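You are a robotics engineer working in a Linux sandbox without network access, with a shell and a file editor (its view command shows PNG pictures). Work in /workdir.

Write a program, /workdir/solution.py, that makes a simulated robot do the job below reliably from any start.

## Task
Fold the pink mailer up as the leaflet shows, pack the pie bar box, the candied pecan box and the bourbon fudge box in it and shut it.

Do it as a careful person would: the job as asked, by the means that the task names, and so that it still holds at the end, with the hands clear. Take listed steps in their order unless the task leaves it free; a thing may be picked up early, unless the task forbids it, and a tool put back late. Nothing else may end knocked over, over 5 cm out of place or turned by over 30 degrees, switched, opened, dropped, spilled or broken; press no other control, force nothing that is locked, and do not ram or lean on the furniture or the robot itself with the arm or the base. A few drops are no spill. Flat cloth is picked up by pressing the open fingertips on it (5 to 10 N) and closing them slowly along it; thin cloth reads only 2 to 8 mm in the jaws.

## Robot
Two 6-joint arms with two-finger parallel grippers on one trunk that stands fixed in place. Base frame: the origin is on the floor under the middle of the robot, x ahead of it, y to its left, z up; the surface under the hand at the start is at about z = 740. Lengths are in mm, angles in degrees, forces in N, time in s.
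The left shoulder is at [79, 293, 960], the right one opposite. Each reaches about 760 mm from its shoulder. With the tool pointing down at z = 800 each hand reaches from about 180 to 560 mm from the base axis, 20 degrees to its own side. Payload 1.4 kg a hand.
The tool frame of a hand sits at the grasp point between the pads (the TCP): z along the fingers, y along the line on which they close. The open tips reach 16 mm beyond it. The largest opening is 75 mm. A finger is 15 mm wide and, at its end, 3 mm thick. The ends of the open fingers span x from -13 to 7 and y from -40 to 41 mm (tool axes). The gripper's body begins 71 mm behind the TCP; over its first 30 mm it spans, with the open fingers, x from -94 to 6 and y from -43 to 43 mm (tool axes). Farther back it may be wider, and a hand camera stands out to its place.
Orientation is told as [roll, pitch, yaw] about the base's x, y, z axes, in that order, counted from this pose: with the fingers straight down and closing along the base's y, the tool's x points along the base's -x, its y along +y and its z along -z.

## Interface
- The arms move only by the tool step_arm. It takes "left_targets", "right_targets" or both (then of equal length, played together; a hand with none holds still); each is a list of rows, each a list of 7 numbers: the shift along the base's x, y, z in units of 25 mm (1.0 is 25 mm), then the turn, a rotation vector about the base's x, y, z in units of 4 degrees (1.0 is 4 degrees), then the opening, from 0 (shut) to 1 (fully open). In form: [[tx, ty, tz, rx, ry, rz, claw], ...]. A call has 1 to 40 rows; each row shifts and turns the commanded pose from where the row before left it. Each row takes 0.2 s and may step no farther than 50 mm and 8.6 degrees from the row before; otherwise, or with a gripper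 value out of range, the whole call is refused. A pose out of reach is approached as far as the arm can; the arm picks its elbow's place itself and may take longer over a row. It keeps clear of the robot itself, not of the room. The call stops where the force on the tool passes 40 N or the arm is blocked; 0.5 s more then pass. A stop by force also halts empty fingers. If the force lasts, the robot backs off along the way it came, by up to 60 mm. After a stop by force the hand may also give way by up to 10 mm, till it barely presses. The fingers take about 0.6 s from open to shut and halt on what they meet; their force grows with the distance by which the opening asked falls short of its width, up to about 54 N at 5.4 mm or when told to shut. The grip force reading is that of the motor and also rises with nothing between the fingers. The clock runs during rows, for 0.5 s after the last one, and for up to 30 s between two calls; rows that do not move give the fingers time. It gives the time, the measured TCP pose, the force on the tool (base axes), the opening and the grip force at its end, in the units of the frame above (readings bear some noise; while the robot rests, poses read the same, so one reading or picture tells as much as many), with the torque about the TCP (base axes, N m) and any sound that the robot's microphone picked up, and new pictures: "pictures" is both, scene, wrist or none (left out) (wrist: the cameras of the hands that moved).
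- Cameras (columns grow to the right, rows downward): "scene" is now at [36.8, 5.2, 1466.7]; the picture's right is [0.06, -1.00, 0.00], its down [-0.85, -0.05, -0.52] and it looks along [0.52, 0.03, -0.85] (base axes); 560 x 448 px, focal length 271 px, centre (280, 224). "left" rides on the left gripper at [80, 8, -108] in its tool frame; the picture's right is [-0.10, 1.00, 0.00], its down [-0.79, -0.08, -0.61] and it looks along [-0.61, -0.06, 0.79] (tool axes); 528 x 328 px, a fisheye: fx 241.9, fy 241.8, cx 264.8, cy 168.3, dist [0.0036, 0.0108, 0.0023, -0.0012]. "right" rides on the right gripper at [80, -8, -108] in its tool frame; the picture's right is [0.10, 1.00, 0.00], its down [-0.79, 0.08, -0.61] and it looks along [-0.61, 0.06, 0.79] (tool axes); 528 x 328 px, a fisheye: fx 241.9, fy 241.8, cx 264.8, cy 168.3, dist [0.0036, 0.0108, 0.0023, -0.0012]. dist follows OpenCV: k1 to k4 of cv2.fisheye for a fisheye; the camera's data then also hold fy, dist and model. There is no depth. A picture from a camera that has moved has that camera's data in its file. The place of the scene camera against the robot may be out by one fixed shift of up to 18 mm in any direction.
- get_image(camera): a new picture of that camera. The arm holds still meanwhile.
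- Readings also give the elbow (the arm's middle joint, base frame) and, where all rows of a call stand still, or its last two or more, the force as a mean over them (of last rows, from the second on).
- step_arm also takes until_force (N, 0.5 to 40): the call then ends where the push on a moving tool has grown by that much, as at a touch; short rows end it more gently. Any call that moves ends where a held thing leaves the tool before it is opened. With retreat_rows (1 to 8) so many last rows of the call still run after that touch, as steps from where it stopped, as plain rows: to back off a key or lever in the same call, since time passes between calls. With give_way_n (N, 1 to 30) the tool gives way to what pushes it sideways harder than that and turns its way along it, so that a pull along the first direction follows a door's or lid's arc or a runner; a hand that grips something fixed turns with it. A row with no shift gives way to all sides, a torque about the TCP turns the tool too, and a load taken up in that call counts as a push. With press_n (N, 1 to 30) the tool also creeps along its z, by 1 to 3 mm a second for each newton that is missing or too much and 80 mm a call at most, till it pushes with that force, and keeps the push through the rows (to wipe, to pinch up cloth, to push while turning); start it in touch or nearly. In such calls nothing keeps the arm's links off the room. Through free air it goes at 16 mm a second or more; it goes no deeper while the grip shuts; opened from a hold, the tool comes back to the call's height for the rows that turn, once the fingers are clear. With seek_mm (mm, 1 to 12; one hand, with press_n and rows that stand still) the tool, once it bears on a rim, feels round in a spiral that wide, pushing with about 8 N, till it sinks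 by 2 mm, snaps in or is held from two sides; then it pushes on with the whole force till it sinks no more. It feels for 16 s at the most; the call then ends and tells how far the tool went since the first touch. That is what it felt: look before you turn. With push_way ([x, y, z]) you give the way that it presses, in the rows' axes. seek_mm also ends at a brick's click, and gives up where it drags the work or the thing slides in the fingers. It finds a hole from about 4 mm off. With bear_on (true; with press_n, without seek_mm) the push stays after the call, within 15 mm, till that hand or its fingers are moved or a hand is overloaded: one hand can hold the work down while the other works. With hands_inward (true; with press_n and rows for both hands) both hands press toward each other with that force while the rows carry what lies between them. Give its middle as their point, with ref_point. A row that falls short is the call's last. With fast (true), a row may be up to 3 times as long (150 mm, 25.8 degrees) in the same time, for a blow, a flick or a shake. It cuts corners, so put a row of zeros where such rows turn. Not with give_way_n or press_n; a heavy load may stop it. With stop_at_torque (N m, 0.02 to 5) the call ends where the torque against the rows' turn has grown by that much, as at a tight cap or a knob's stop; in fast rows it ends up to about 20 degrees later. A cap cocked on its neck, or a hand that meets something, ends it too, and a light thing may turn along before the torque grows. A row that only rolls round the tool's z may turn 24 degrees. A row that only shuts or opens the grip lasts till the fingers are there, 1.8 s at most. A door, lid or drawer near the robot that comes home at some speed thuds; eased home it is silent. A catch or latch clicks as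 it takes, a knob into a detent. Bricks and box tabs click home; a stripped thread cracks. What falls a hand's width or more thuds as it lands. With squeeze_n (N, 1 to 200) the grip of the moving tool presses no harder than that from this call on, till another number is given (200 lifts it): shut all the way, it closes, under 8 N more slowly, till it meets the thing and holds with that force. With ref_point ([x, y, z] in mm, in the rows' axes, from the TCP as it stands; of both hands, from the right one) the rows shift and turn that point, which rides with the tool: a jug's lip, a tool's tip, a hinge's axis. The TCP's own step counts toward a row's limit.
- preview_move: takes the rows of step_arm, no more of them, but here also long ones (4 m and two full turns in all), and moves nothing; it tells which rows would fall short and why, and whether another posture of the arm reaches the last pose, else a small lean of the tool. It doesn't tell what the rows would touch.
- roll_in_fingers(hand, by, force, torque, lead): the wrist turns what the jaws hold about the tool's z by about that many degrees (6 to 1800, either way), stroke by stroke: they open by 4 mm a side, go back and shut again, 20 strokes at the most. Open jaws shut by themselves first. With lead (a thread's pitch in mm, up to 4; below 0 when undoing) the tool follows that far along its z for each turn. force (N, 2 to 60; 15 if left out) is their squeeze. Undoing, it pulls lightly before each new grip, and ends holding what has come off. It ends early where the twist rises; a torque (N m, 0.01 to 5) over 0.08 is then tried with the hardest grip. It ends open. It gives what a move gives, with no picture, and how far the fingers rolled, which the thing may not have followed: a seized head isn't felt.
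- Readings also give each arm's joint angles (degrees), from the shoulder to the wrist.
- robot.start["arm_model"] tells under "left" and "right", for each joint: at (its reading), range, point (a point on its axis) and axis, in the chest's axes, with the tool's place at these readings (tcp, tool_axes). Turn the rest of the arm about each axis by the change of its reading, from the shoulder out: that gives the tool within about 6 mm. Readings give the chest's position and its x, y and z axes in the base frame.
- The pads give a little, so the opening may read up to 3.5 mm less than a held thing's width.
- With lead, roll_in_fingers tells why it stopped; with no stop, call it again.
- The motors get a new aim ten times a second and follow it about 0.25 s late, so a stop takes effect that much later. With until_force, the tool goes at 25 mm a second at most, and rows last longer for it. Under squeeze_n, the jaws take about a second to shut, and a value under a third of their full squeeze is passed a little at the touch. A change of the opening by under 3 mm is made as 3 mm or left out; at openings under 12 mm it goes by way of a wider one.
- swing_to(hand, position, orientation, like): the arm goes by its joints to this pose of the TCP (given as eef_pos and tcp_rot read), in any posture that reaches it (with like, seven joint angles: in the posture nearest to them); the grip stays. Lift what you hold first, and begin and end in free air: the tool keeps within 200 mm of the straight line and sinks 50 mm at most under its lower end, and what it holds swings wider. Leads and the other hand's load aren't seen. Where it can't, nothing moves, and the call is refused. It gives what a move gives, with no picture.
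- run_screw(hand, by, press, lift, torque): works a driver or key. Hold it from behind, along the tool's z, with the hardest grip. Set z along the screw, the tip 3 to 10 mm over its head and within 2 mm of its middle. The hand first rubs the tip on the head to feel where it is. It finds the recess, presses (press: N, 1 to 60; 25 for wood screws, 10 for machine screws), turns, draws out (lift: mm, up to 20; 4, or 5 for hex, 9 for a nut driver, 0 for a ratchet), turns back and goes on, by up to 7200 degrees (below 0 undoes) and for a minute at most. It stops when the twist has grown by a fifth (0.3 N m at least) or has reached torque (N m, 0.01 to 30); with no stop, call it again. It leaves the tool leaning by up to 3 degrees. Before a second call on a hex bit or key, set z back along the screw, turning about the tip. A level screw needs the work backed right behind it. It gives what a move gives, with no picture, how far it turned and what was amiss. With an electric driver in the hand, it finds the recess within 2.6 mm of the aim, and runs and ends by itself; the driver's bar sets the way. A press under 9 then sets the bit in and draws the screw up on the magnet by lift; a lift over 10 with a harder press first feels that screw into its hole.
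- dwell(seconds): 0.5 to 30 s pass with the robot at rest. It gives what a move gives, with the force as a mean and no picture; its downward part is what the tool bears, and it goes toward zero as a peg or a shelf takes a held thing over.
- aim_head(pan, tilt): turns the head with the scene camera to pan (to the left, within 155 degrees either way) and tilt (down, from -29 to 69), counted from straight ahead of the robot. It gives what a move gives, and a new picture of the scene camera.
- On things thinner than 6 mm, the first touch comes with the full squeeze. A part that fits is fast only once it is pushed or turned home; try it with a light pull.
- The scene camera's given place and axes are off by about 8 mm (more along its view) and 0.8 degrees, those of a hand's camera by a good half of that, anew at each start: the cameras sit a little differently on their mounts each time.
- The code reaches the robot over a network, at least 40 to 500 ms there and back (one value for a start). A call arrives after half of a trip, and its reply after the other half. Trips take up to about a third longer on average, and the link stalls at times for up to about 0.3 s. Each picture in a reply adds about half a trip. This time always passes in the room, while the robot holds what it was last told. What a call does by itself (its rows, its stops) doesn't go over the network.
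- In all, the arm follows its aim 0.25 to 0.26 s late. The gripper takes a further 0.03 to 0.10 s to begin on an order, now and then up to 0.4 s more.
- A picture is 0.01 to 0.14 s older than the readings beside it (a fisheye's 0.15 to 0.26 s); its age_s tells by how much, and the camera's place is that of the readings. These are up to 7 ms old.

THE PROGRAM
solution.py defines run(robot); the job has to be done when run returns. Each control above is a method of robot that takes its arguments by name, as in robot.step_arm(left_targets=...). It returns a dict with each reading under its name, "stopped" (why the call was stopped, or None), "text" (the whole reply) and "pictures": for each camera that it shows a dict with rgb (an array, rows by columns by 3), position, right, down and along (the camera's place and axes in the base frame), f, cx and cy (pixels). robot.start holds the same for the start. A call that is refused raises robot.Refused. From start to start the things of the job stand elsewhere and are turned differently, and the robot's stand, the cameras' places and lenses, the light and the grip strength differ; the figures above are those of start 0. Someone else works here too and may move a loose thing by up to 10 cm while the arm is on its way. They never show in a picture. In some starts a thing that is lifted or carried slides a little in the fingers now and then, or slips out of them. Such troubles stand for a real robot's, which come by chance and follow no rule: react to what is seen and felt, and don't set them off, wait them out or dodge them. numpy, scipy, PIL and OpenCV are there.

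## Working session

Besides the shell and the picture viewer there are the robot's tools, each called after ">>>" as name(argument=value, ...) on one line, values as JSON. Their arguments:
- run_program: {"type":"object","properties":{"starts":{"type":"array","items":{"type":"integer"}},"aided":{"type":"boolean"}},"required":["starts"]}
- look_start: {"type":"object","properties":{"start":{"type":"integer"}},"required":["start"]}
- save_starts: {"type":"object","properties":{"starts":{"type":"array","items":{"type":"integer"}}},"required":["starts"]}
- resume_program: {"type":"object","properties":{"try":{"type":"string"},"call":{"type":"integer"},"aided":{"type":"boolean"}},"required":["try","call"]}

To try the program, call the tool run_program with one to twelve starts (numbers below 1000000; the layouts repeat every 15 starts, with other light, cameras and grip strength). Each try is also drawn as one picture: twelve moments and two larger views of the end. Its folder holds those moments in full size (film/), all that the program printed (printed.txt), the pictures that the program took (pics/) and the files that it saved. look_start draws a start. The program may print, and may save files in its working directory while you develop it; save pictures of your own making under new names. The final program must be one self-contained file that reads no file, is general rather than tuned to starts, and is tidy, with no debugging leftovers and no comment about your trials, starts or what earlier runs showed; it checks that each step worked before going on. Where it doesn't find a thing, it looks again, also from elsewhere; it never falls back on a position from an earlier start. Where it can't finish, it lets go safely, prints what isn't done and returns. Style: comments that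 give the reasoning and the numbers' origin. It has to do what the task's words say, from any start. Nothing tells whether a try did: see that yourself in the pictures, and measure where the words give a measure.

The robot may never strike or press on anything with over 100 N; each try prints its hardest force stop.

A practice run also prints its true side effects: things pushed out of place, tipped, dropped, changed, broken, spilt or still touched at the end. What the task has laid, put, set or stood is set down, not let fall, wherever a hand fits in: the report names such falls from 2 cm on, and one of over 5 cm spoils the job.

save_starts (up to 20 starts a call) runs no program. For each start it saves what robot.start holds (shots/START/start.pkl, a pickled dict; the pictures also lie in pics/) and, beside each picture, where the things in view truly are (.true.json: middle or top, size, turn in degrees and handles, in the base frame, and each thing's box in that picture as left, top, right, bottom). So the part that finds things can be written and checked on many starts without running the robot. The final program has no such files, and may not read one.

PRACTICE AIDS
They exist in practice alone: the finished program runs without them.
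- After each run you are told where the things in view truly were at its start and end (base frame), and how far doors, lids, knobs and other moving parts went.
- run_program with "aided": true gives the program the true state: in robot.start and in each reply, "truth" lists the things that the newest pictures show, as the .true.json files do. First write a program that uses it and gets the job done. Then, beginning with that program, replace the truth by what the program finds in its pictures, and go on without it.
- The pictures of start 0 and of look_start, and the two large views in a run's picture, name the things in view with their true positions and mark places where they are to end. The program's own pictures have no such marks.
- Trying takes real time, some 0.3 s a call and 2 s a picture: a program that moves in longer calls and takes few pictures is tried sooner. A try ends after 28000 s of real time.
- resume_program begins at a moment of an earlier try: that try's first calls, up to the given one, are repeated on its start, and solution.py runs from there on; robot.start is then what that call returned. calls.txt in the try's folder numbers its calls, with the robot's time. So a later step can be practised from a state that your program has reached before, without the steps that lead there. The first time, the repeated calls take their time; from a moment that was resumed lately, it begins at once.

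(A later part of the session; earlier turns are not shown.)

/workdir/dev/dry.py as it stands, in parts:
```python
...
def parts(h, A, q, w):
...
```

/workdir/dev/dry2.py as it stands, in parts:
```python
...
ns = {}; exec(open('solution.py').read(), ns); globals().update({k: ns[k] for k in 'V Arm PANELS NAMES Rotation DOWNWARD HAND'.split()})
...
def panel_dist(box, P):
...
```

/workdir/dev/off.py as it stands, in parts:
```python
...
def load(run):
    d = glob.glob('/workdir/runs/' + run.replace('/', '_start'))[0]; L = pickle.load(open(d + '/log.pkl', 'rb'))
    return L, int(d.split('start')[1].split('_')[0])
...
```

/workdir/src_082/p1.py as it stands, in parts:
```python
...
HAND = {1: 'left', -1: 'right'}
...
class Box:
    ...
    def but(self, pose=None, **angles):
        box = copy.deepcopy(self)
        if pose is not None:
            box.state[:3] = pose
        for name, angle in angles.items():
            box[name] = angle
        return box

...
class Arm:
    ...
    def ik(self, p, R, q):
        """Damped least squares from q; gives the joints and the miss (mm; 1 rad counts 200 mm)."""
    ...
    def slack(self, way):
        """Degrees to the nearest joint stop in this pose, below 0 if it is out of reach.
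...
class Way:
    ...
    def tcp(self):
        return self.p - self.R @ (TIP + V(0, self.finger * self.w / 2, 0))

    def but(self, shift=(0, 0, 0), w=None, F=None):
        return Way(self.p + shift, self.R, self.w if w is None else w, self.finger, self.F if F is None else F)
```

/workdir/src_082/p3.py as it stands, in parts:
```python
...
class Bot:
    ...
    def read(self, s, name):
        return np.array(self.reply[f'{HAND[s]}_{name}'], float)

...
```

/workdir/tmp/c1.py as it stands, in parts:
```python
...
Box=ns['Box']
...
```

```bash
cd /workdir && cat src/p2.py
```

```text
# --------------------------------------------------------------------------------------- vision


class View:
    """One picture with its camera: place p and axes R (right, down, along) in the base frame."""

    def __init__(self, picture, p, R):
        self.p, self.R = p, R
        self.f = V(picture['f'], picture.get('fy', picture['f']))
        self.centre = V(picture['cx'], picture['cy'])
        self.dist = picture.get('dist')
        rgb = np.asarray(picture['rgb'])
        self.size = V(rgb.shape[1], rgb.shape[0])
        # Differences of log colours depend little on shading; the 12 keeps dark pixels from being noisy.
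        self.log = np.log(cv2.GaussianBlur(rgb.astype(np.float32), (0, 0), .7) + 12)
        self.pink = (self.log[..., 0] + self.log[..., 2]) / 2 - self.log[..., 1]
        self.glare = (rgb[..., 0] > 246) & (rgb[..., 2] > 215)      # overexposed card is as white as a wall
        self.hidden = np.zeros(rgb.shape[:2], np.uint8)
        if self.dist is not None:       # the black corners of a fisheye picture
            black = cv2.morphologyEx((rgb.max(2) < 14).astype(np.uint8), cv2.MORPH_OPEN, np.ones((5, 5)))
            self.hidden = cv2.dilate(black, np.ones((9, 9)))
        self.card = None

    def _bend(self, t):
        return 1 + t * t * np.polyval(np.asarray(self.dist)[::-1], t * t)

    def project(self, P):
        d = (P - self.p) @ self.R
        if self.dist is None:
            return self.centre + self.f * d[..., :2] / np.maximum(d[..., 2:], 20)
        r = np.linalg.norm(d[..., :2], axis=-1, keepdims=True) + 1e-9
        t = np.arctan2(r, d[..., 2:])
        return self.centre + self.f * d[..., :2] / r * t * self._bend(np.minimum(t, 1.6))

    def rays(self, uv):
        xy = (uv - self.centre) / self.f
        r = np.linalg.norm(xy, axis=-1, keepdims=True) + 1e-9
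        t = np.arctan(r) if self.dist is None else r / self._bend(r / self._bend(r))
        return np.concatenate([xy / r * np.sin(t), np.cos(t)], -1) @ self.R.T

    @staticmethod
    def pick(image, uv, outside=0):
        """The image's values at the pixels uv."""
        grid = uv.astype(np.float32).reshape(len(uv), -1, 2)
        values = cv2.remap(image, grid, None, cv2.INTER_LINEAR, borderValue=outside)
        return values.reshape(*uv.shape[:-1], *image.shape[2:])

    def fill(self, outlines, hull=False):
        """Mask of the polygons (or of their convex hulls) whose corners are given in the base frame."""
        mask = np.zeros_like(self.hidden)
        for outline in outlines:
            uv = np.round(self.project(outline) * 8).astype(np.int32)
            cv2.fillPoly(mask, [cv2.convexHull(uv) if hull else uv], 1, shift=3)
        return mask

    def hide(self, solids):
        """Leaves out what these convex solids cover, and rates every other pixel from -1 to 1 for card."""
        ahead = [P[(P - self.p) @ self.R[:, 2] > 20] for P in solids]
        self.hidden |= cv2.dilate(self.fill([P for P in ahead if len(P) > 2], hull=True), np.ones((5, 5)))
        # Wood is the least pink large surface; the card lies 0.16 to 0.28 above it, grey 0.04.
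        wood = np.percentile(self.pink[self.hidden == 0], 20)
        self.card = np.clip((self.pink - wood - .11) / .04, self.glare - np.float32(1), 1) * (self.hidden == 0)


def cuboid(lo, hi):
    return np.array([(x, y, z) for x in (lo[0], hi[0]) for y in (lo[1], hi[1]) for z in (lo[2], hi[2])], float)


def arm_solids(arm, q, width, own_camera):
    """Convex solids round an arm; its own camera sees only the gripper."""
    p, R, joints, _ = arm.fk(q)
    # A finger widens from its tip to its carriage, by 45 degrees on the tool's -x side.
    finger = np.vstack([cuboid((-8, -2, 18), (9, 5, 18)), cuboid((-58, -2, -34), (10, 27, -34)),
                        cuboid((-96, -2, -66), (10, 29, -50))]) + (0, width / 2, 0)
    parts = [finger, finger * (1, -1, 1), cuboid((-96, -45, -90), (10, 45, -54))]
    if own_camera:
        return [P @ R.T + p for P in parts]
    parts += [cuboid((-80, -36, -200), (-8, 36, -86)), cuboid((-10, -22, -140), (104, 22, -104))]
    ball = np.vstack([cuboid((-.6,) * 3, (.6,) * 3), np.eye(3), -np.eye(3)])
    links = [np.vstack([joints[i] + r * ball, joints[i + 1] + r * ball])
             for i, r in ((1, 70), (2, 60), (3, 62), (4, 50))]
    return [P @ R.T + p for P in parts] + links


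PLATE = cuboid((0, -420, 850), (165, 420, 890))         # the plate that the arms stand on


def _outlines():
    """Points every 6 mm along each panel's outline with outward normals, and each panel's convex hull."""
    panel, points, normals, hulls = [], [], [], []
    for k, name in enumerate(NAMES):
        corners = np.array(PANELS[name][3], np.float32)
        if cv2.contourArea(corners, True) < 0:
            corners = corners[::-1]
        for a, b in zip(corners, np.roll(corners, -1, 0)):
            n = max(1, round(np.linalg.norm(b - a) / 6))
            along = unit(b - a)
            for t in (np.arange(n) + .5) / n:
                panel.append(k)
                points.append((*(a + t * (b - a)), 0))
                normals.append((along[1], -along[0], 0))
        hull = cv2.convexHull(corners)[:, 0].astype(float)
        out = np.array([unit(e)[::-1] * (1, -1) for e in np.roll(hull, -1, 0) - hull])
        hulls.append((out.T, (out * hull).sum(1)))
    return np.array(panel), np.array(points, float), np.array(normals, float), hulls


EDGE_PANEL, EDGE_POINT, EDGE_NORMAL, HULLS = _outlines()
EDGE_SPLIT = np.flatnonzero(np.diff(EDGE_PANEL)) + 1
MOVES = np.eye(len(NAMES), dtype=bool)                  # MOVES[k, j]: panel k swings with crease j
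for _k in range(1, len(NAMES)):
    MOVES[_k] |= MOVES[PARENT[_k]]


def outline_points(Rs, ts):
    return np.einsum('nij,nj->ni', Rs[EDGE_PANEL], EDGE_POINT) + ts[EDGE_PANEL]


def outlines(box):
    return np.split(outline_points(*box.frames()), EDGE_SPLIT)


def overlap(views, box):
    """Card pixels less other pixels inside the mailer's silhouette, summed over the views."""
    polygons = outlines(box)
    return sum(float(np.vdot(view.fill(polygons).astype(np.float32), view.card)) for view in views)


def cast(Rs, ts, eye, rays):
    """Distance along each ray to the first panel that it meets, and that panel (-1: none)."""
    far, hit = np.full(len(rays), np.inf), np.full(len(rays), -1)
    for k, (R, t, (normals, reach)) in enumerate(zip(Rs, ts, HULLS)):
        o, d = (eye - t) @ R, rays @ R
        u = (np.sign(o[2]) * CARD / 2 - o[2]) / (d[:, 2] + 1e-12)
        met = (u > 0) & (u < far) & ((o[:2] + u[:, None] * d[:, :2]) @ normals < reach + .4).all(1)
        far[met], hit[met] = u[met], k
    return far, hit


def visible_edges(view, Rs, ts):
    """Outline points that the view shows: place, pixel, outward normal, panel, whether card lies behind."""
    R = Rs[EDGE_PANEL]
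    X = outline_points(Rs, ts)
    facing = ((view.p - X) * R[:, :, 2]).sum(1)
    X = X + np.sign(facing)[:, None] * R[:, :, 2] * CARD / 2
    out = np.einsum('nij,nj->ni', R, EDGE_NORMAL)
    uv, distance = view.project(X), np.linalg.norm(X - view.p, axis=1)
    along = view.project(X + np.cross(R[:, :, 2], out)) - uv
    n = along[:, ::-1] * (1, -1) / (np.linalg.norm(along, axis=1, keepdims=True) + 1e-9)
    n *= np.sign((n * (view.project(X + out) - uv)).sum(1))[:, None]
    far, hit = cast(Rs, ts, view.p, view.rays(np.clip(np.r_[uv - 1.5 * n, uv + 2.5 * n], 0, view.size)))
    inside, beyond = np.split(hit, 2)
    flush = (abs((R[:, :, 2] * Rs[beyond, :, 2]).sum(1)) > .97) & (far[len(X):] < distance + 12)
    shown = ((inside == EDGE_PANEL) & ~flush & (abs(facing) > .06 * distance)
             & (uv > 4).all(1) & (uv < view.size - 5).all(1) & (view.pick(view.hidden, uv, 1) == 0))
    return X[shown], uv[shown], n[shown], EDGE_PANEL[shown], beyond[shown] >= 0


def seek_edges(view, uv, n, inner, reach):
    """Looks along the normals for the edge; gives its offset in pixels and its strength.

    Against the table an edge is a drop in pinkness; against other card it is a step in brightness."""
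    steps = np.arange(-reach - 2, reach + 3.)
    line = uv[:, None] + steps[:, None] * n[:, None]

    def drop(image):
        p = view.pick(image, line)
        return (p[:, :-4] + p[:, 1:-3] - p[:, 3:-1] - p[:, 4:]) / 2

    r = drop(view.pink) / .2
    r = np.where(inner[:, None], np.maximum(r, abs(drop(view.log[..., 0])) / .3), r)
    hidden = view.pick(view.hidden, line, 1) > 0
    r[hidden[:, :-4] | hidden[:, 4:]] = 0
    near = np.exp(-.5 * (steps[2:-2] / reach) ** 2)
    i = ((np.minimum(r, 1) + .2 * r) * near)[:, 1:-1].argmax(1) + 1
    a, b, c = (r[np.arange(len(i)), i + k] for k in (-1, 0, 1))
    return steps[2:-2][i] + np.clip((a - c) / (2 * np.minimum(a - 2 * b + c, -1e-6)), -1, 1), b


def fit_edges(views, box, spread, play, reaches):
    """Robust least squares of the mailer's state and of a small shift of each camera on the edges seen.

    spread and play are the standard deviations expected of the state and of a camera (mm, degrees).
    Box and views are changed. Gives the edges' information matrix and the share of the silhouette matched."""
    m = len(box.state)
    prior = np.diag(1 / np.r_[spread, np.tile(np.repeat(play, 3), len(views))] ** 2)
    total = np.zeros(len(prior))
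    for reach in reaches:
        Rs, ts = box.frames()
        hinges, axes = np.einsum('kij,kj->ki', Rs, HINGE) + ts, np.einsum('kij,kj->ki', Rs, AXIS)
        axes[0] = UP
        rows = []
        for i, view in enumerate(views):
            X, uv, n, panel, inner = visible_edges(view, Rs, ts)
            if not len(X):
                continue
            offset, strength = seek_edges(view, uv, n, inner, reach)
            G = np.stack([((view.project(X + e / 10) - uv) * n).sum(1) * 10 for e in np.eye(3)], 1)
            J = np.zeros((len(X), len(prior)))
            J[:, :2] = G[:, :2]
            J[:, 2:m] = np.radians((np.cross(axes, X[:, None] - hinges) * G[:, None]).sum(2)) * MOVES[panel]
            J[:, m + 6 * i:m + 6 * i + 6] = -np.c_[G, np.radians(np.cross(X - view.p, G))]
            rows.append((J, offset, strength, inner))
        if not rows:
            return 0 * prior, 0
        J, offset, strength, inner = map(np.concatenate, zip(*rows))
        trust = np.clip((strength - .2) / .3, 0, 1) * np.where(inner, .3, 1) / 4     # 2 px for a good edge
        x = np.zeros(len(prior))
        for k in range(8):
            miss = offset - J @ x
            w = trust / (1 + (miss / max(.8, reach / (2 + 1.2 * k))) ** 2) ** 2
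            info = J.T @ (J * w[:, None])
            x = np.linalg.solve(info + prior, J.T @ (w * offset) - prior @ total)
        total += x
        box.state += x[:m]
        for view, d in zip(views, x[m:].reshape(-1, 6)):
            view.p, view.R = view.p + d[:3], rv(*d[3:]) @ view.R
    return info, ((abs(miss) < 1.5) & (strength > .3) & ~inner).sum() / max(40, (~inner).sum())


def spreads(pose, creases):
    return np.r_[pose, pose, pose / 3, np.full(len(NAMES) - 1, creases)]


def climb(score, x, steps, halvings):
    """Coordinate ascent of score from x, in steps that are halved so many times."""
    x, best = V(*x), score(x)
    for size in .5 ** np.arange(halvings + 1):
        for _ in range(12):
            trials = [x + sign * size * d for d in np.diag(steps) for sign in (1, -1)]
            scores = [score(t) for t in trials]
            if max(scores) <= best:
                break
            x, best = trials[int(np.argmax(scores))], max(scores)
    return x, best


def search_pose(views, box):
    """The mailer's pose from anywhere on the table, for its present shape; views[0] is the scene camera's."""
    view = views[0]
    centres = [P.mean(0) for P in outlines(box.but((0, 0, 0)))]
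    probes = np.vstack([c + .75 * (P[::5] - c) for c, P in zip(centres, outlines(box.but((0, 0, 0))))])
    grid = np.array([(x, y, 0) for x in range(220, 700, 15) for y in range(-360, 400, 15)], float)
    card, found = cv2.GaussianBlur(view.card, (0, 0), 1.5), []
    for yaw in range(-180, 180, 10):
        score = view.pick(card, view.project(grid[:, None] + probes @ yawed(yaw).T)).mean(1)
        pose = (*grid[score.argmax(), :2], yaw)
        found.append((overlap(views, box.but(pose)), pose))
    tops = [climb(lambda p: overlap(views, box.but(p)), pose, (12, 12, 4), 2) for _, pose in sorted(found)[-4:]]
    return max(tops, key=lambda top: top[1])[0]


def scan_creases(views, box, names):
    """Tries each named crease over its whole range. The expected angle wins where the views cannot tell."""
    expected = box.but()
    for name in 2 * list(names):
        low = -70 if name == 'lid' else -30 if 'ear' in name else 0
        angles = np.r_[box[name], np.arange(low, 125, 7.)]
        scores = [overlap(views, box.but(**{name: a})) - .6 * abs(a - expected[name]) for a in angles]
        box[name] = angles[int(np.argmax(scores))]


def measure(views, expected, creases):
    """The share of the silhouette that is matched, and the mailer's state, from what it is expected to be."""
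    found = []
    for names, anywhere in ((creases, False), (NAMES[1:], False), (creases, True)):
        box, cameras = expected.but(), [copy.copy(view) for view in views]
        if anywhere:
            box.state[:3] = search_pose(views, box)
        for _ in range(2):
            box.state[:3] = climb(lambda p: overlap(views, box.but(p)), box.pose, (8, 8, 3), 2)[0]
            scan_creases(views, box, names)
        _, matched = fit_edges(cameras, box, spreads(6, 6), (.8, .25), (7, 5, 4, 3, 2))
        if not found or matched > found[0] + .03:
            found = matched, box
        if found[0] > .78:
            break
    return found


def lock_on(view, box):
    """Turns a camera that may be off by many degrees until the mailer's silhouette falls on the card."""
    mask, card = (cv2.resize(a.astype(np.float32), None, fx=.25, fy=.25, interpolation=cv2.INTER_AREA)
                  for a in (view.fill(outlines(box)), view.card))
    match = cv2.matchTemplate(np.pad(card, 12), mask, cv2.TM_CCORR)
    du, dv = np.degrees((V(*cv2.minMaxLoc(match)[3]) - 12) * 4 / view.f)
    view.R = view.R @ rv(dv, -du, 0)


GOOD = V(90, 46, 20)                    # length, width and height of each small box
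GOODS = ('pie bar', 'candied pecan', 'bourbon fudge')


def good_corners(pose, z=TABLE):
    return cuboid(-GOOD * (.5, .5, 0), GOOD * (.5, .5, 1)) @ yawed(pose[2]).T + (*pose[:2], z)


def colour_map(view, name, box, inside):
    """Rates each pixel from -1 to 1 for the colour of this good, and from 0 to 1 for bare wood.

    Against the wood the pie bar box is redder (pinkness +0.1), the pecan box greener (red -0.3), the fudge box
    lacks blue (yellow +0.5) and the card has more of it (yellow -0.5)."""
    red, yellow = view.log[..., 0] - view.log[..., 1], view.log[..., 1] - view.log[..., 2]
    shown = (view.hidden == 0) & (cv2.dilate(view.fill(outlines(box)), np.ones((3, 3))) == 0)
    table = view.fill([cuboid((300, -480, TABLE), (680, 540, TABLE))], hull=True).astype(bool) & shown
    red, yellow = red - np.median(red[table]), yellow - np.median(yellow[table])
    rating = {'pie bar': np.min([(red - yellow - .08) / .06, (red + .03) / .04, (yellow + .27) / .05], 0),
              'candied pecan': np.minimum((yellow - red - .09) / .06, (-red - .1) / .06),
              'bourbon fudge': (yellow - .17) / .1}[name]
    if inside:      # only what shows through the mailer's opening; there shaded card is as red as the pie bar box
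        wings = [P for panel, P in zip(NAMES, outlines(box)) if 'wing' in panel]
        opening = view.fill([box.to_base(cuboid((-60, -92, 65), (60, 92, 65)))], hull=True)
        shown = (view.hidden == 0) & (opening > view.fill(wings))
        if name == 'pie bar':
            card = np.percentile(yellow[view.fill(outlines(box)) > 0], 35)
            rating = np.min([(yellow - card - .08) / .04, (.25 - yellow) / .1, (red + .03) / .05], 0)
        return np.clip(rating, -1, 1) * shown, np.zeros_like(red)
    wood = (abs(red) < .06) & (abs(yellow) < .1)
    return np.clip(rating, -1, 1) * shown, np.where(shown, wood, .6).astype(np.float32)


def find_good(views, name, box, inside=False):
    """Pose (x, y, direction of the long side) of a good on the table or in the mailer, or None.

    views[0] does the search, all views refine it."""
    maps = [colour_map(view, name, box, inside) for view in views]
    px, z = 4, TABLE + CARD * inside
    xs, ys = np.arange(170, 790, px), np.arange(-580, 660, px)
    plan = np.stack([*np.meshgrid(xs, ys, indexing='ij'), np.full((len(xs), len(ys)), z + 14)], -1)
    colour, wood = (views[0].pick(a, views[0].project(plan)) for a in maps[0])
    u, v = np.mgrid[-20:21, -20:21] * px
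    best = (-9,)
    for yaw in range(0, 180, 12):
        # Distance outside the good's rectangle: its colour within, wood in a ring round it.
        d = np.maximum(abs(u * cos(yaw) + v * sin(yaw)) - GOOD[0] / 2, abs(v * cos(yaw) - u * sin(yaw)) - GOOD[1] / 2)
        within, ring = (k.astype(np.float32) / k.sum() for k in (d < 0, (d > 10) & (d < 24)))
        score = cv2.filter2D(colour, -1, within - ring / 2) + cv2.filter2D(wood, -1, ring)
        i, j = np.unravel_index(score.argmax(), score.shape)
        best = max(best, (score[i, j], (xs[i], ys[j], yaw)))

    def masks(pose):
        corners = good_corners(pose, z)         # in the mailer, neighbours hide all but the top
        return [view.fill([corners[1::2] if inside else corners], hull=True) for view in views]

    def match(pose):
        return sum(float((mask * m[0]).sum()) for mask, m in zip(masks(pose), maps))

    pose, score = climb(match, best[1], (6, 6, 8), 3)
    shown = sum(np.count_nonzero(mask * m[0]) for mask, m in zip(masks(pose), maps))
    return pose if score > (.1 if inside else .2) * shown and shown > .4 * masks(pose)[0].sum() else None
```

```bash
cd /workdir && ./eq 082/10 | cut -c1-150 | head -50; grep -n -E "seize|carry|let_go" runs/082_start10/trace.txt | head -24 | cut -c1-140
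```

```text
37 park['candiedpecan'] [403,2,-5]  | .99 
42 drag [409,33,-68]  | .93 
48 drag [408,29,-91]  | .88 
60 prise_lid [407,30,-90] li5 | .90 
73 crease_tuck [405,27,-90] tu57 | .90 
82 crease_front [406,29,-89] fr16 | .93 
99 raise_walls [407,35,-90] li0 tu45 fr95 ba92 Lfe-37 Lbe-25 Rfe-37 Rbe-25 | .84 
106 carry [394,-14,-30] tu57 | .93 
114 carryFAILED [525,53,-20]  | .94 
120 carry [443,2,1]  | .93 
129 fold_ear[1,-1] [454,-4,-8] Lfe86 Rfe-33 | .98 
135 carry [437,2,0]  | .95 
145 fold_ear[1,1] [441,5,0] Lbe81 | .94 
154 fold_ear[-1,-1] [448,16,6] Rfe88 | .93 
160 carry [436,2,1]  | .94 
169 fold_ear[-1,1] [438,0,1] Rbe82 | .93 
177 crease_side[-1] [438,1,2] Rou20 | .94 
202 roll_side[-1] [439,3,3] fr91 ba87 Rbe90 Rou90 Rto79 Rin100 | .95 
210 crease_side[1] [436,6,3] Lou20 | .94 
228 roll_side[1] [438,3,3] Lfe90 Lbe90 Lou90 Lto83 Lin97 | .88 
234 carry [391,1,4]  | .94 
244 fold_wing[1] [391,0,4] tu45 Lwi98 | .93 
250 carry [387,-1,-3] ba90 | .94 
260 fold_wing[-1] [386,-1,-3] Rwi98 | .92  Lin+8
270 open_lid [393,-3,-4] li-24 | .90 e[3,-0,-0] Lin+8
280 pack['piebar'] [393,-3,-4]  | .89 e[3,0,-0] Lin+8
291 pack['candiedpecan'] [393,-3,-4]  | .90 e[3,-0,-0] Lin+8
295 spread [394,-3,-4]  | .88  Lin+8
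299 spread [394,-3,-4]  | .88  Lin+9
309 pack['bourbonfudge'] [394,-3,-4]  | .88  Lin+9
315 carry [394,29,-58]  | .91  Lin+7
321 carry [401,40,-85] li-21 | .92  Lin+7
332 shut [402,40,-85] li91 tu89 | .83  li+9 Lin+7
126:100 seize:1073 l[-50,43,120]F[-3,-5,-0]w40
127:101 seize:1074 l[-59,43,41]F[2,2,-0]w40
128:102 seize:1075 l[-60,42,38]F[2,4,-1]w2
129:103 carry:1102 l[-24,-40,48]F[0,-4,5]w5
130:104 let_go:1082 l[-64,39,125]F[0,-0,-2]w40
135:== 106 carry[] M[394,-14,-30] fr95 ba92 tu57 Lfe-37 Lbe-25 Rfe-37 Rbe-25 | m0.93 e[1,0,-0]
136:107 seize:1073 r[-53,-48,119]F[-2,-5,2]w40
137:108 seize:1074 r[-62,-46,40]F[0,-0,2]w40
138:109 seize:1075 r[-61,-46,39]F[-1,-0,1]w0
139:  FAILED 109 carry[] FAILED the front wall is not between the jaws
147:== 114 carry[] FAILED M[525,53,-20] fr94 ba92 tu58 Lfe-37 Lbe-25 Rfe-37 Rbe-25 | m0.94 e[-0,-1,0]
148:115 seize:1073 l[-58,44,120]F[1,-0,1]w40
149:116 seize:1074 l[-62,44,42]F[-1,1,2]w40
150:117 seize:1075 l[-61,44,41]F[-3,-1,-1]w2
151:118 carry:1102 l[-133,-58,42]F[5,-1,1]w2
152:119 let_go:1082 l[-55,45,121]F[-1,1,-2]w40
156:== 120 carry[] M[443,2,1] fr94 ba92 tu58 Lfe-37 Lbe-25 Rfe-37 Rbe-25 | m0.93 e[0,-0,-0]
169:130 seize:1073 l[-81,45,119]F[-4,3,0]w40
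170:131 seize:1074 l[-70,44,40]F[-0,-1,1]w40
171:132 seize:1075 l[-69,45,40]F[1,-2,2]w2
172:133 carry:1102 l[-91,37,41]F[3,-2,-1]w2
173:134 let_go:1082 l[-79,45,120]F[0,1,-1]w40
177:== 135 carry[] M[437,2,0] fr94 ba92 tu58 Lfe86 Lbe-25 Rfe-33 Rbe-25 | m0.95 e[1,-0,0]
203:155 seize:1073 l[-88,44,117]F[-0,2,0]w40
```

```bash
cd /workdir && cat dev/dry2.py; cat tmp/c2.py
```

```text
# dry run of the new program: ideal arms, expected states
import sys, pickle, json, numpy as np, cv2
from scipy.spatial import cKDTree
ns = {}; exec(open('solution.py').read(), ns); globals().update({k: ns[k] for k in 'V Arm PANELS NAMES Rotation DOWNWARD HAND'.split()})
rv = lambda v: ns['rv'](*v)
old = open('dev/dry.py').read(); exec(old[old.index('def boxpts'):old.index('NEAR = 12')])
def panel_dist(box, P):
    out = {}
    for k, R, t in zip(NAMES, *box.frames()):
        Q = (P - t) @ R; Q = Q[abs(Q[:, 2]) < 12]
        if not len(Q): continue
        a = np.array(PANELS[k][3], float); b = np.roll(a, -1, 0); e = b - a
        u = np.clip(((Q[:, None, :2] - a) * e).sum(-1) / (e * e).sum(-1), 0, 1); d = np.linalg.norm(Q[:, None, :2] - a - u[..., None] * e, axis=-1).min(1)
        y = Q[:, None, 1]; cr = ((a[:, 1] > y) != (b[:, 1] > y)) & (Q[:, None, 0] < a[:, 0] + (y - a[:, 1]) / (e[:, 1] + 1e-9) * e[:, 0])
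        d[cr.sum(1) % 2 == 1] = 0; out[k] = np.hypot(d, Q[:, 2]).min()
    return out
class Fake:
    dry = True
    class Refused(Exception): pass
    def __init__(s, st):
        s.start = st; s.r = dict(st); s.A = {h: Arm(st, h) for h in ('left', 'right')}; s.t = 0; s.last = {}; s.n = 0
        s.c = {h: [V(*st[h + '_eef_pos']), Rotation.from_euler('xyz', st[h + '_tcp_rot'], degrees=True).as_matrix() @ DOWNWARD, np.array(st[h + '_joint angles'])[s.A[h].used], st[h + '_width']] for h in s.A}
    def step_arm(s, **kw):
        rows = {h: kw[h + '_targets'] for h in s.A if h + '_targets' in kw}; msg = {}; s.n += 1
        def rep(k, v, i):
            if k not in msg or v < msg[k][0]: msg[k] = (v, i)
        n = len(next(iter(rows.values()))); s.t += .2 * n + .8; who = s.tag.split(':')[0]
        for i in range(n):
            for h, r in rows.items():
                c = s.c[h]; r = np.array(r[i]); assert np.linalg.norm(r[:3]) <= 2 and np.linalg.norm(r[3:6]) <= 2.15
                c[0] = c[0] + 25 * r[:3]; c[1] = rv(4 * r[3:6]) @ c[1]; c[3] = 75 * r[6]; c[2], e = s.A[h].ik(c[0], c[1], c[2])
                if e > 1: rep(h[0] + ' REACH', -e, f'{i} q={c[2].round()}')
                m = np.minimum(c[2] - s.A[h].limits[:, 0], s.A[h].limits[:, 1] - c[2]) - V(0, 0, 12, 0, 0, 0)
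                if m.min() < 4: rep(f'{h[0]} lim{m.argmin()}={s.c[h][2][m.argmin()] // 20 * 20:.0f}', m.min(), i)
            if QUICK and i % 2: continue
            P = {h: parts(h, s.A[h], s.c[h][2], s.c[h][3]) for h in s.A}
            al = {h: np.vstack(list(P[h].values()))[::3] for h in P}
            d = cKDTree(al['left']).query(al['right'], distance_upper_bound=40)[0].min()
            if d < 28: rep('ARMS', d, i)
            for h in rows:
                Q = al[h]; d = np.linalg.norm(np.maximum(0, np.c_[Q[:, 0] - 160, abs(Q[:, 1]) - 400, abs(Q[:, 2] - 870) - 25]), axis=1).min()
                if d < 15: rep(h[0] + ' PLATE', d, i)
                for k, Q in P[h].items():
                    if k not in ('tip', 'finger') and Q[:, 2].min() < 750: rep(f'{h[0]} {k}-table', Q[:, 2].min() - 740, i)
                    if not QUICK and who not in BLIND and (k not in ('tip', 'finger') or who in FULL):
                        for pn, d in panel_dist(BOT[0].box, Q).items():
                            if d < (3 if k in ('tip', 'finger') else 7) and not (k == 'tip' and Q[:, 2].min() < 747): rep(f"{h[0]} {k}-{ns['short'](pn)}", d, i)
        new = {k: v for k, v in msg.items() if s.last.get(k, (99,))[0] > v[0] + .5}; s.last = msg
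        if new: print('  !', s.tag, '; '.join(f'{k} {v:.0f}@{i}' for k, (v, i) in new.items()), f'/{n}')
        r = dict(s.r); r['text'] = 'click click' if kw.get('squeeze_n') == 13 else ''; r['stopped'] = None
        for h in s.A:
            p, R, q, w = s.c[h]; r[h + '_eef_pos'] = p; r[h + '_tcp_rot'] = Rotation.from_matrix(R @ DOWNWARD).as_euler('xyz', degrees=True)
            r[h + '_width'] = max(w, 45 if who in ('pick', 'lay_aside', 'pack', 'lower') else 3 if who == 'seize' else 0); r[h + '_joint angles'] = np.insert(q, 2, 0); r[h + '_ft_force'] = V(0, 0, 0)
        s.r = r; return r
    def aim_head(s, **k): return s.r
    def dwell(s, **k): return s.r
BLIND = ('carry', 'crease_side', 'crease_front', 'raise_walls', 'drag', 'shut'); FULL = ('survey', 'hold_floor', 'leave_floor', 'hold', 'pack', 'spread', 'locate_goods', 'push_upright')
QUICK = 'q' in sys.argv; BOT = []; STATES = []
def dry(start):
    st = pickle.load(open(f'shots/{start}/start.pkl', 'rb')); T = {t['name']: t for t in json.load(open(f'shots/{start}/pics/000_scene.true.json'))['things']}
    goods = {n: V(*T[n + ' box']['centre'][:2], T[n + ' box']['yaw'] + 90) for n in ns['GOODS']}
    def calibrate(bot):
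        BOT[:] = [bot]; bot.box = ns['true_box'](T); bot.go({s: ns['aside'](s) for s in HAND})
        mid = np.clip(bot.box.to_base((50, 0, 0))[1], -60, 60)
        for k, (x, y, z, *a) in enumerate(ns['CALIBRATION_POSES']): bot.go({s: ns['Way']((x, mid + (0, 50, -50)[k % 3] + s * y, 740 + z), ns['lean'](s, *a), 30) for s in HAND})
    def survey(bot, *c):
        bot.go({s: ns['post'](s) for s in HAND}, step=40, turn=8); STATES.append(bot.box.but())
        st = ns['G'].get('step', '')
        if st.startswith('pack') and PK: bot.packed[st[6:-2]] = V(3, PK.pop(), 0); goods.pop(st[6:-2])
        if st == 'spread': bot.packed = {k: V(3, 54 * np.sign(p[1]), 0) for k, p in bot.packed.items()}
        if 'v' in sys.argv: print(ns['G'].get('step'), ns['fmt'](bot.box.pose))
        if 'g' in sys.argv and len(STATES) > 3: raise SystemExit
    def locate(bot, names):
        bot.go({s: ns['aside'](s) for s in HAND}, step=40, turn=8); bot.goods.update({n: goods[n] for n in names})
    PK = []; lower0 = ns['lower']
    def lower(bot, s, way):
        y = bot.box.from_base(way.p)[1]
        if abs(y) < 60: PK.append(y)
        return lower0(bot, s, way)
    ns['lower'] = lower
    park0 = ns['park']; gw = ns['grip_way']; last = []
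    def grip_way(s, pose, *a, **k): last[:] = [pose]; return gw(s, pose, *a, **k)
    def park(bot, name):
        ok = ns['choose_grip'](bot, goods[name], (27, 15, 36, 4, -6)); park0(bot, name); u = ns['unit'](goods[name][:2] - (60, 300 * np.sign(goods[name][1])))
        new = last[0] if ok else goods[name] - (*(90 * u), 0); print('   park', name[:3], ns['fmt'](goods[name]), ok and ok[2], '->', ns['fmt'](new)); goods[name] = new
    ns.update(scan_creases=lambda *a: None, calibrate=calibrate, survey=survey, locate_goods=locate, find_good=lambda v, n, b: goods[n], park=park, grip_way=grip_way)
    ns['_Bot'].views = lambda s: {0: 0, 1: 0, -1: 0}
    order = ns['_Bot'].order; ns['_Bot'].order = lambda b, s, w: order(b, s, w.but(F=(0, 0, 0)))
    f = Fake(st); ns['run'](f); print('time', round(f.t), 'calls', f.n)
    pickle.dump([b.state for b in STATES], open('tmp/states.pkl', 'wb'))
if __name__ == '__main__': dry(sys.argv[1])
exec(open('tmp/c1.py').read().split("if __name__")[0])
from scipy.spatial import cKDTree
box=Box((437,0,0)).but(front=91,back=90,tuck=52)
T=box.to_base([box.on('tuck',x,y,0) for x in range(251,309,4) for y in range(-87,88,4) if x<292 or abs(y)<80-(x-300)*2*(x>300)]+[box.on('left wing',x,y,0) for x in range(190,228,4) for y in range(92,146,4)]+[box.on('right wing',x,-y,0) for x in range(190,228,4) for y in range(92,146,4)])
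def dist(h,way):
    q,e=A[h].ik(way.tcp(),way.R,A[h].q0); return parts(h,A[h],q,way.w)
for y,t,up in ((42,33,38),(52,46,44),(50,48,44),(56,44,46),(46,50,42)):
    way=ns['front_grip'](box,y,-90,-t,up); P=dist('left',way); E=box.to_base([(x,yy,67) for x in range(-64,0,3) for yy in (95,100,104)])
    print(y,t,up,'tuck',cKDTree(T).query(P['wrist'])[0].min().round(),'side',cKDTree(E).query(np.vstack([P['finger'],P['body']]))[0].min().round(),'camZ',(P['cam'][:,2].min()-740).round())
F=box.to_base([(-64,y,65) for y in range(-104,0,3)])
for x,fwd in ((-6,32),(-6,38),(-2,40)):
    o=[]
    for tilt,y,z,w in ((31,-84,52,50),(8,-85,15,42),(0,-99,13,9),(0,-99,33,9)):
        P=dist('right',ns['Way'](box.to_base((x,y,z)),ns['square'](-1,tilt,fwd),w)); o.append((int(cKDTree(T).query(P['wrist'])[0].min()),int(cKDTree(F).query(np.vstack([P['finger'],P['body']]))[0].min()),int(P['cam'][:,2].min()-740)))
    print(x,fwd,o)
for x,fwd in ((30,42),(30,48)):
    P=dist('right',ns['Way'](box.to_base((x,-100,37)),ns['square'](-1,0,fwd),3)); print('ear',x,fwd,cKDTree(T).query(P['wrist'])[0].min().round(),cKDTree(T).query(P['body'])[0].min().round(),int(P['cam'][:,2].min()-740))
```

```bash
cd /workdir && cat tmp/c1.py | head -20; ./mk "" ; cat > tmp/c3.py <<'E'
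exec(open('tmp/c1.py').read().split("if __name__")[0])
import itertools
Way,post,front_grip,to_rv=ns['Way'],ns['post'],ns['front_grip'],ns['to_rv']
def path(h,ways,box,label=''):
    q=A[h].ik(ways[0].tcp(),ways[0].R,A[h].q0)[0]; worst={}
    for a,b in zip(ways,ways[1:]):
        for t in np.linspace(0,1,16):
            R=ns['rv'](*(t*to_rv(b.R@a.R.T)))@a.R; p=a.tcp()*(1-t)+t*b.tcp(); q,e=A[h].ik(p,R,q)
            if e>1: worst['reach']=-e
            for k,Q in parts(h,A[h],q,a.w*(1-t)+t*b.w).items():
                for pn,d in panel_dist(box,Q).items():
                    if d<worst.get(k+'-'+pn,11): worst[k+'-'+pn]=round(d,1)
    return worst
if __name__=='__main__':
    box=Box((394,-14,-30)).but(front=95,back=92,tuck=57,**{'left front ear':-37,'right front ear':-37,'left back ear':-25,'right back ear':-25})
    for flip in (90,-90):
      for tilt in (0,12,-12):
        way=front_grip(box,-45,flip,tilt); print(flip,tilt,round(A['right'].slack(way)),path('right',[post(-1),way.but(-80*way.R[:,2],w=40)],box))
E
python3 tmp/c3.py
```

```text
import sys,pickle,numpy as np
src=open('dev/dry2.py').read(); sys.argv=['x','4','q']; exec(src[:src.index('class Fake')])
st=pickle.load(open('shots/4/start.pkl','rb')); A={h:Arm(st,h) for h in ('left','right')}
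Box=ns['Box']
def near(h,way,box):
    q,e=A[h].ik(way.tcp(),way.R,A[h].q0); P=parts(h,A[h],q,way.w); o=[]
    for k,Q in P.items():
        for pn,d in panel_dist(box,Q).items():
            if pn in('tuck','lid','left wing','right wing'): o.append(f'{k}-{pn} {d:.0f}')
    W=box.from_base(P['wrist']); T=box.on('tuck',308,0,0); 
    print(h,e.round(),o,'wrist maxX',W[W[:,0].argmax()].round(),'tuck tip',T.round())
if __name__=='__main__':
  for tuck in (44,57):
    box=Box((435,0,0)).but(front=91,back=90,tuck=tuck)
    for s in (1,-1):
        for y,t in ((42,33),(50,42)): near(HAND[s],ns['front_grip'](box,s*y,-s*90,-s*t),box)
  print()
  box=Box((435,0,0)).but(front=91,back=90,tuck=52)
  for y,t in ((42,42),(42,46),(46,46),(42,50)):
    way=ns['front_grip'](box,y,-90,-t); q,e=A['left'].ik(way.tcp(),way.R,A['left'].q0); P=parts('left',A['left'],q,3)
90 0 38 {'finger-tuck': np.float64(0.1), 'body-tuck': np.float64(0.0)}
90 12 56 {'finger-tuck': np.float64(0.0), 'body-tuck': np.float64(0.0)}
90 -12 18 {'tip-right wing': np.float64(9.8), 'finger-tuck': np.float64(0.0), 'finger-lid': np.float64(10.6), 'body-tuck': np.float64(0.0), 'reach': np.float64(-4.283362009881538)}
-90 0 -154 {'reach': np.float64(-274.42912937170917), 'finger-tuck': np.float64(9.9), 'body-tuck': np.float64(7.1)}
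-90 12 -151 {'reach': np.float64(-278.26864105998055)}
-90 -12 -158 {'reach': np.float64(-270.03956057150344), 'finger-tuck': np.float64(0.2), 'body-tuck': np.float64(0.0)}
```

```bash
cd /workdir && cat > tmp/c4.py <<'E'
exec(open('tmp/c3.py').read().split("if __name__=='__main__':\n    box")[0])
for pose in ((539,48,-22),(560,0,0),(520,-60,20)):
  box=Box(pose).but(front=95,back=92,tuck=57); print(pose)
  for s,h in HAND.items():
    for flip in (90,-90):
      for fr in (95,75,115):
        print(h,flip,fr,[[round(A[h].slack(front_grip(box.but(front=fr),s*45,flip,tilt,up))) for up in (38,118)] for tilt in (0,12,-12,25,-25)]) if flip==-s*90 else 0
print(A['left'].limits)
E
python3 tmp/c4.py; grep -n "carry" runs/082_start5/trace.txt | head | cut -c1-140; tail -3 runs/082_start5/trace.txt | cut -c1-200
```

```text
(539, 48, -22)
left -90 95 [[17, -28], [15, -55], [18, -24], [10, -82], [16, -43]]
left -90 75 [[35, 36], [40, 41], [30, 30], [46, 41], [24, 24]]
left -90 115 [[-82, -103], [-82, -116], [-72, -109], [-85, -127], [-104, -109]]
right 90 95 [[-34, -48], [12, -14], [-60, -76], [49, 33], [-94, -113]]
right 90 75 [[4, -8], [47, 34], [-35, -48], [70, 57], [-70, -90]]
right 90 115 [[-68, -88], [-38, -59], [-92, -111], [-2, -37], [-125, -146]]
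(560, 0, 0)
left -90 95 [[-14, -44], [-35, -75], [14, -20], [-65, -98], [31, 12]]
left -90 75 [[45, 34], [28, 18], [58, 46], [-12, -69], [58, 58]]
left -90 115 [[-71, -108], [-94, -129], [-60, -86], [-120, -154], [-41, -72]]
right 90 95 [[-24, -39], [14, -17], [-36, -61], [31, 12], [-58, -88]]
right 90 75 [[45, 34], [58, 46], [28, 18], [58, 58], [-11, -51]]
right 90 115 [[-77, -107], [-60, -89], [-94, -126], [-41, -70], [-115, -148]]
(520, -60, 20)
left -90 95 [[-30, -48], [-54, -81], [22, -13], [-92, -120], [51, 35]]
left -90 75 [[18, -3], [-30, -58], [48, 35], [-69, -100], [69, 59]]
left -90 115 [[-58, -87], [-88, -117], [-31, -55], [-122, -151], [13, -27]]
right 90 95 [[24, 6], [24, 7], [21, 4], [23, 6], [16, -4]]
right 90 75 [[37, 38], [32, 32], [43, 44], [26, 26], [49, 41]]
right 90 115 [[-84, -118], [-85, -125], [-85, -114], [-88, -132], [-87, -113]]
[[-148.  173.]
 [ -88.  118.]
 [   2.  175.]
 [ -88.   88.]
 [   2.  178.]
 [-118.  118.]]
128:101 carry:1102 l[-26,-40,48]F[3,1,4]w5
133:== 103 carry[] M[400,-16,-34] fr94 ba92 tu55 Lfe-37 Lbe-24 Rfe-37 Rbe-24 | m0.90 e[2,3,1]
137:  FAILED 106 carry[] FAILED the front wall is not between the jaws
145:== 111 carry[] FAILED M[539,48,-22] fr93 ba92 tu57 Lfe-37 Lbe-24 Rfe-37 Rbe-24 | m0.95 e[-0,4,-0]
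146:  FAILED 111 carry[] FAILED the front wall is out of reach
150:== 112 carry[] FAILED M[539,48,-22] fr93 ba92 tu57 Lfe-37 Lbe-24 Rfe-37 Rbe-24 | m0.95 e[-0,3,-0]
151:  FAILED 112 carry[] FAILED the front wall is out of reach
155:== 113 carry[] FAILED M[539,48,-22] fr93 ba92 tu57 Lfe-37 Lbe-24 Rfe-37 Rbe-24 | m0.94 e[-0,3,-0]
156:  FAILED 113 carry[] FAILED the front wall is out of reach
160:== 114 carry[] FAILED M[539,48,-22] fr93 ba92 tu57 Lfe-37 Lbe-24 Rfe-37 Rbe-24 | m0.95 e[-0,3,-0]
117 scan M[533,55,-21] fr96 ba93 li2 tu56 Lfe-37 Lbe-25 Rfe-37 Rbe-23 Rto-2
117 scan M[533,55,-21] fr96 ba93 li2 tu56 Lfe-37 Lbe-25 Rfe-37 Rbe-23 Rto-2
== 117 carry[] FAILED M[539,48,-22] fr93 ba92 tu57 Lfe-37 Lbe-24 Rfe-37 Rbe-24 | m0.94 e[-0,3,-0]
```

```bash
cd /workdir && for s in 2 5 7 13 14; do echo S$s; ./eq 082/$s | head -7 | cut -c1-90; done; python3 - <<'E'
import json,glob
for s in range(15):
    try: T={t['name']:t for t in json.load(open(f'/workdir/shots/{s}/pics/000_scene.true.json'))['things']}
    except Exception as e: print(s,'none'); continue
    for k,t in T.items():
        if 'leaf' in k or 'card' in k or 'stand' in k: print(s,k,t.get('centre'),t.get('size'),t.get('yaw'))
E
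```

```text
S2
52 park['piebar'] [334,-128,11]  | .83 
57 drag [334,5,-53]  | .77 
62 drag [382,28,-90]  | .74 
75 prise_lid [381,28,-90] li6 | .69 
88 crease_tuck [380,25,-89] tu56 | .75 
97 crease_front [380,26,-89] fr9 ba10 | .69 
107 crease_front [380,27,-89]  | .64 
S5
30 park['bourbonfudge'] [470,65,34]  | .98 
35 drag [375,-7,-12]  | .95 
40 drag [403,10,-76]  | .93 
46 drag [408,22,-94]  | .92 
58 prise_lid [407,24,-93] li6 | .92 
71 crease_tuck [406,22,-93] tu56 | .92 
80 crease_front [406,22,-93] fr16 | .91 
S7
27 park['bourbonfudge'] [439,204,-17]  | .99 
32 drag [380,32,-14]  | .97 
37 drag [402,45,-80]  | .90 
42 drag [402,34,-90]  | .89 
54 prise_lid [401,36,-90] li5 | .88 
69 crease_tuck [399,34,-90] tu58 | .89 
78 crease_front [399,36,-89] fr16 | .89 
S13
41 park['bourbonfudge'] [452,54,-34]  | .98 
46 drag [445,47,-89]  | .94 
51 drag [410,39,-91]  | .92 
63 prise_lid [410,41,-91] li5 | .93 
78 crease_tuck [410,39,-90] tu57 | .93 
87 crease_front [410,40,-90] fr16 | .96 
103 raise_walls [410,58,-88] li0 tu44 fr95 ba87 Lfe-38 Lbe-14 Rfe-38 Rbe-14 | .85  Rbe-9
S14
37 park['bourbonfudge'] [513,-51,99]  | .98 
42 drag [495,-45,153]  | .98 
47 drag [465,-5,-166]  | .96 
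52 drag [370,13,-128]  | .92 e[-1,-5,0]
57 drag [365,6,-111]  | .92 e[-2,-5,1]
63 drag [394,7,-103]  | .94 
68 drag [399,17,-94]  | .97 
```

View /workdir/tmp/a.png

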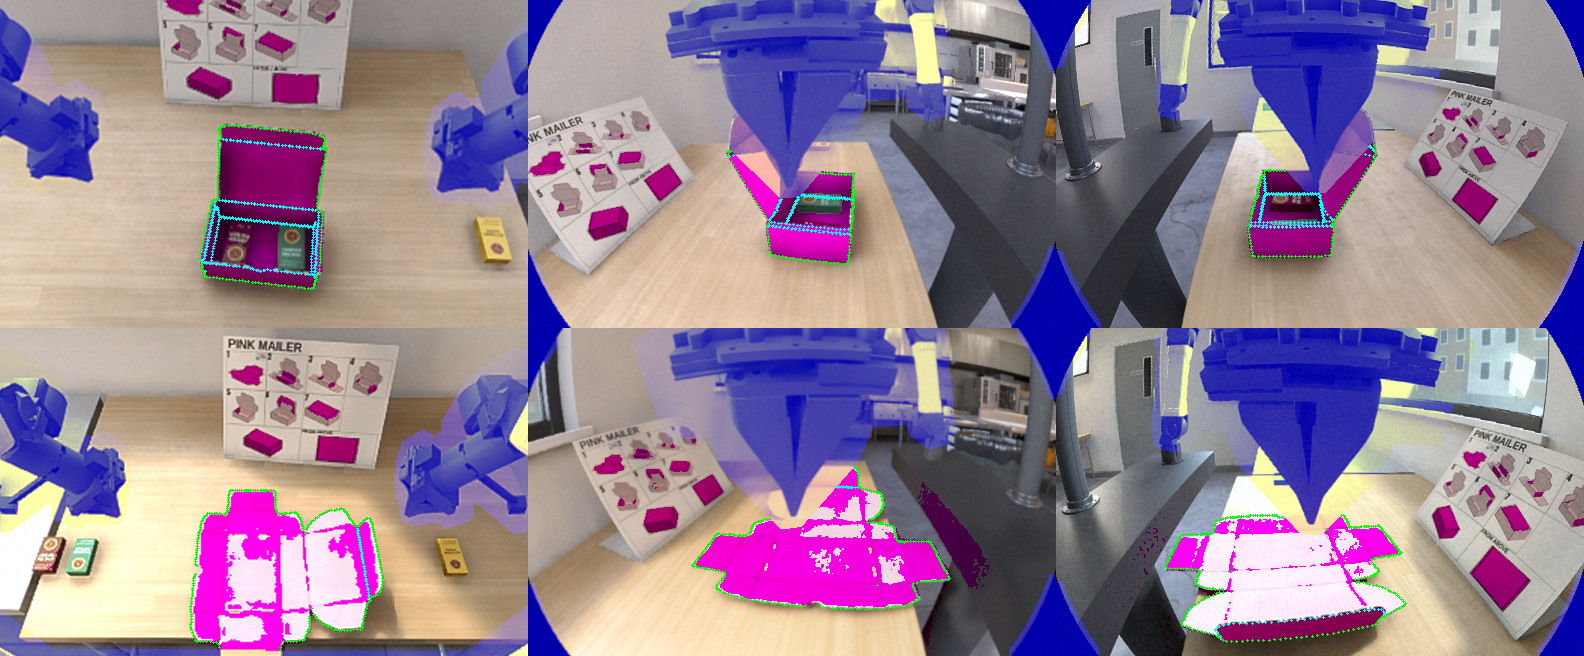

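```bash
cd /workdir && cat dev/ing.py; export OMP_NUM_THREADS=1; python3 dev/ing.py 082/14 2>&1 | tail -8; python3 -c "
import json
for s in range(15):
    try: J=json.load(open(f'shots/{s}/pics/000_scene.true.json'))
    except: continue
    print(s,[ (t['name'][:8],t.get('centre'),t.get('size')) for t in J['things'] if 'mailer' not in t['name'] and 'box' not in t['name']])
" | head -16
```

```text
# in-box goods detection on all surveys of runs given
exec(open('/workdir/dev/off.py').read())
import inspect
for run in sys.argv[1:]:
    L,st=load(run)
    for r in L:
        if not r['tag'].startswith('survey') or len(r['pictures'])!=3: continue
        nxt=[x['n'] for x in L if x['n']>=r['n'] and x.get('snap')]
        if not nxt: continue
        b,_=bot_at(L,st,nxt[0]); b.reply=full(r); tb=true_box(r['T'])
        if tb['left outer']<80 or abs(b.box.pose[2])>30 or not b.brought: continue
        views=list(b.views().values()); o=f"{run} {r['n']}"
        for n in GOODS:
            t=r['T'][n+' box']; c=tb.from_base(V(*t['centre'])); ins=abs(c[0])<70 and abs(c[1])<100
            p=find_good(views,n,b.box,inside=True); o+=f" | {n[:3]} "+(f"T[{fmt([*c[:2],wrap(2*(t['yaw']+90-tb.pose[2]))/2])}]" if ins else 'out')
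            o+=' None' if p is None else f" [{fmt([*b.box.from_base(V(*p[:2],TABLE))[:2],wrap(2*(p[2]-b.box.pose[2]))/2])}]"
            o+=' %.2f %.2f'%G.get('q',(0,0))
        print(o)
0 []
1 []
2 []
3 []
4 []
5 []
6 []
7 []
8 []
9 []
10 []
11 []
12 []
13 []
14 []
```

```bash
cd /workdir && cat dev/off.py; grep -E "packed" runs/082_start14/trace.txt | cut -c1-170; ./eq 082/14 230 | cut -c1-110
```

```text
# offline helpers for logs of the new program
import pickle, glob, sys, json
exec(''.join(open(f'/workdir/src/{n}.py').read() for n in ('p1','p2','p3','p4','p5','p6','dbg')))
np.set_printoptions(precision=1, suppress=True, linewidth=200)
def load(run):
    d = glob.glob('/workdir/runs/' + run.replace('/', '_start'))[0]; L = pickle.load(open(d + '/log.pkl', 'rb'))
    return L, int(d.split('start')[1].split('_')[0])
def full(r): return {**r, 'pictures': {k: {**p, 'rgb': cv2.imdecode(p['rgb'], 1)[..., ::-1]} for k, p in r['pictures'].items()}}
class R0: pass
def bot_at(L, start, n):
    rb = R0(); rb.start = pickle.load(open(f'/workdir/shots/{start % 15}/start.pkl', 'rb')); b = _Bot(rb)
    snaps = [x.get('snap') or x.get('snap0') for x in L if x['n'] <= n and (x.get('snap') or x.get('snap0'))] or [[x.get('snap') or x.get('snap0') for x in L if x.get('snap') or x.get('snap0')][0]]
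    restore(b, snaps[-1]); r = [x for x in L if x['n'] == n][0]; b.reply = full(r); return b, r
def draw(view, box, rgb, f=1., goods=()):
    im = cv2.resize(np.ascontiguousarray(rgb[..., ::-1]), None, fx=f, fy=f, interpolation=cv2.INTER_CUBIC)
    im[cv2.resize(view.hidden, None, fx=f, fy=f) > 0, 0] = 170
    X, uv, n, K, inner = visible_edges(view, *box.frames())
    for p, b in zip(uv, inner): cv2.circle(im, tuple(np.round((p + .5) * f - .5).astype(int)), 1, (255, 255, 0) if b else (0, 255, 0), -1)
    for P in goods: cv2.polylines(im, [cv2.convexHull(np.round((view.project(P) + .5) * f - .5).astype(np.int32))], True, (255, 0, 0))
    return im
def sheet(ims, cols=3, out='/workdir/tmp/a.png'):
    H, W = max(i.shape[0] for i in ims), max(i.shape[1] for i in ims); S = np.zeros((H * -(-len(ims) // cols), W * cols, 3), np.uint8)
    for k, i in enumerate(ims): S[k // cols * H:, k % cols * W:][:i.shape[0], :i.shape[1]] = i
    cv2.imwrite(out, S)
def show(run, calls, f=1.):
    L, st = load(run); ims = []
    for n in calls:
        b, r = bot_at(L, st, n)
        for s, v in b.views().items():
            im = draw(v, b.box, b.reply['pictures'][HAND.get(s, 'scene')]['rgb'], f * (1 if s else 1.5))
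            im = cv2.rotate(im, cv2.ROTATE_180) if s else im[int(130 * f):int(458 * f), int(156 * f):int(684 * f)].copy()
            cv2.putText(im, f'{st}/{n}', (4, 16), 0, .55, (0, 255, 255), 2); ims.append(im)
    return ims
if __name__ == '__main__' and len(sys.argv) > 2 and sys.argv[0].endswith('off.py'): sheet(show(sys.argv[1], list(map(int, sys.argv[2:]))))
288   packed pie T[0,34,13,-1]t0[3,32,0] can T[56,411,10,-89]t0 bou T[70,-436,10,4]t0
298   packed pie T[0,34,13,-1]t0[3,32,0] can T[2,-32,13,0]t0[3,-32,0] bou T[70,-436,10,4]t0
302   packed pie T[2,50,13,-2]t0[3,32,0] can T[4,-52,13,4]t0[3,-32,0] bou T[70,-436,10,4]t0
306   packed pie T[2,51,13,-3]t0[3,32,0] can T[4,-52,13,4]t0[3,-32,0] bou T[70,-436,10,4]t0
310   packed pie T[2,51,13,-3]t0[3,32,0] can T[4,-52,13,4]t0[3,-32,0] bou T[70,-436,10,4]t0
314   packed pie T[2,51,13,-3]t0[3,32,0] can T[4,-52,13,4]t0[3,-32,0] bou T[70,-436,10,4]t0
236 roll_side[1] [455,1,3] ba90 Lbe90 Lou90 Lto83 Lin97 | .95 
242 carry [396,-6,2]  | .97 e[-1,-3,1]
252 fold_wing[1] [395,-6,3] tu46 Lwi98 | .93 e[-1,-3,0] Lwi+6
258 carry [395,-9,-5]  | .94 e[-1,-3,0] Lwi+6
268 fold_wing[-1] [394,-8,-5] tu43 Rwi98 | .94  Lwi+6
278 open_lid [397,-10,-6] li-25 | .90 
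288 pack['piebar'] [397,-10,-6]  | .86 e[-0,-3,-0]
298 pack['candiedpecan'] [397,-10,-6]  | .86 e[0,-3,-0]
302 spread [397,-10,-6]  | .87 
306 spread [397,-10,-6]  | .88 
310 spread [397,-10,-6]  | .87  Rto-6
314 spread [397,-10,-6]  | .87  Rto-7
```

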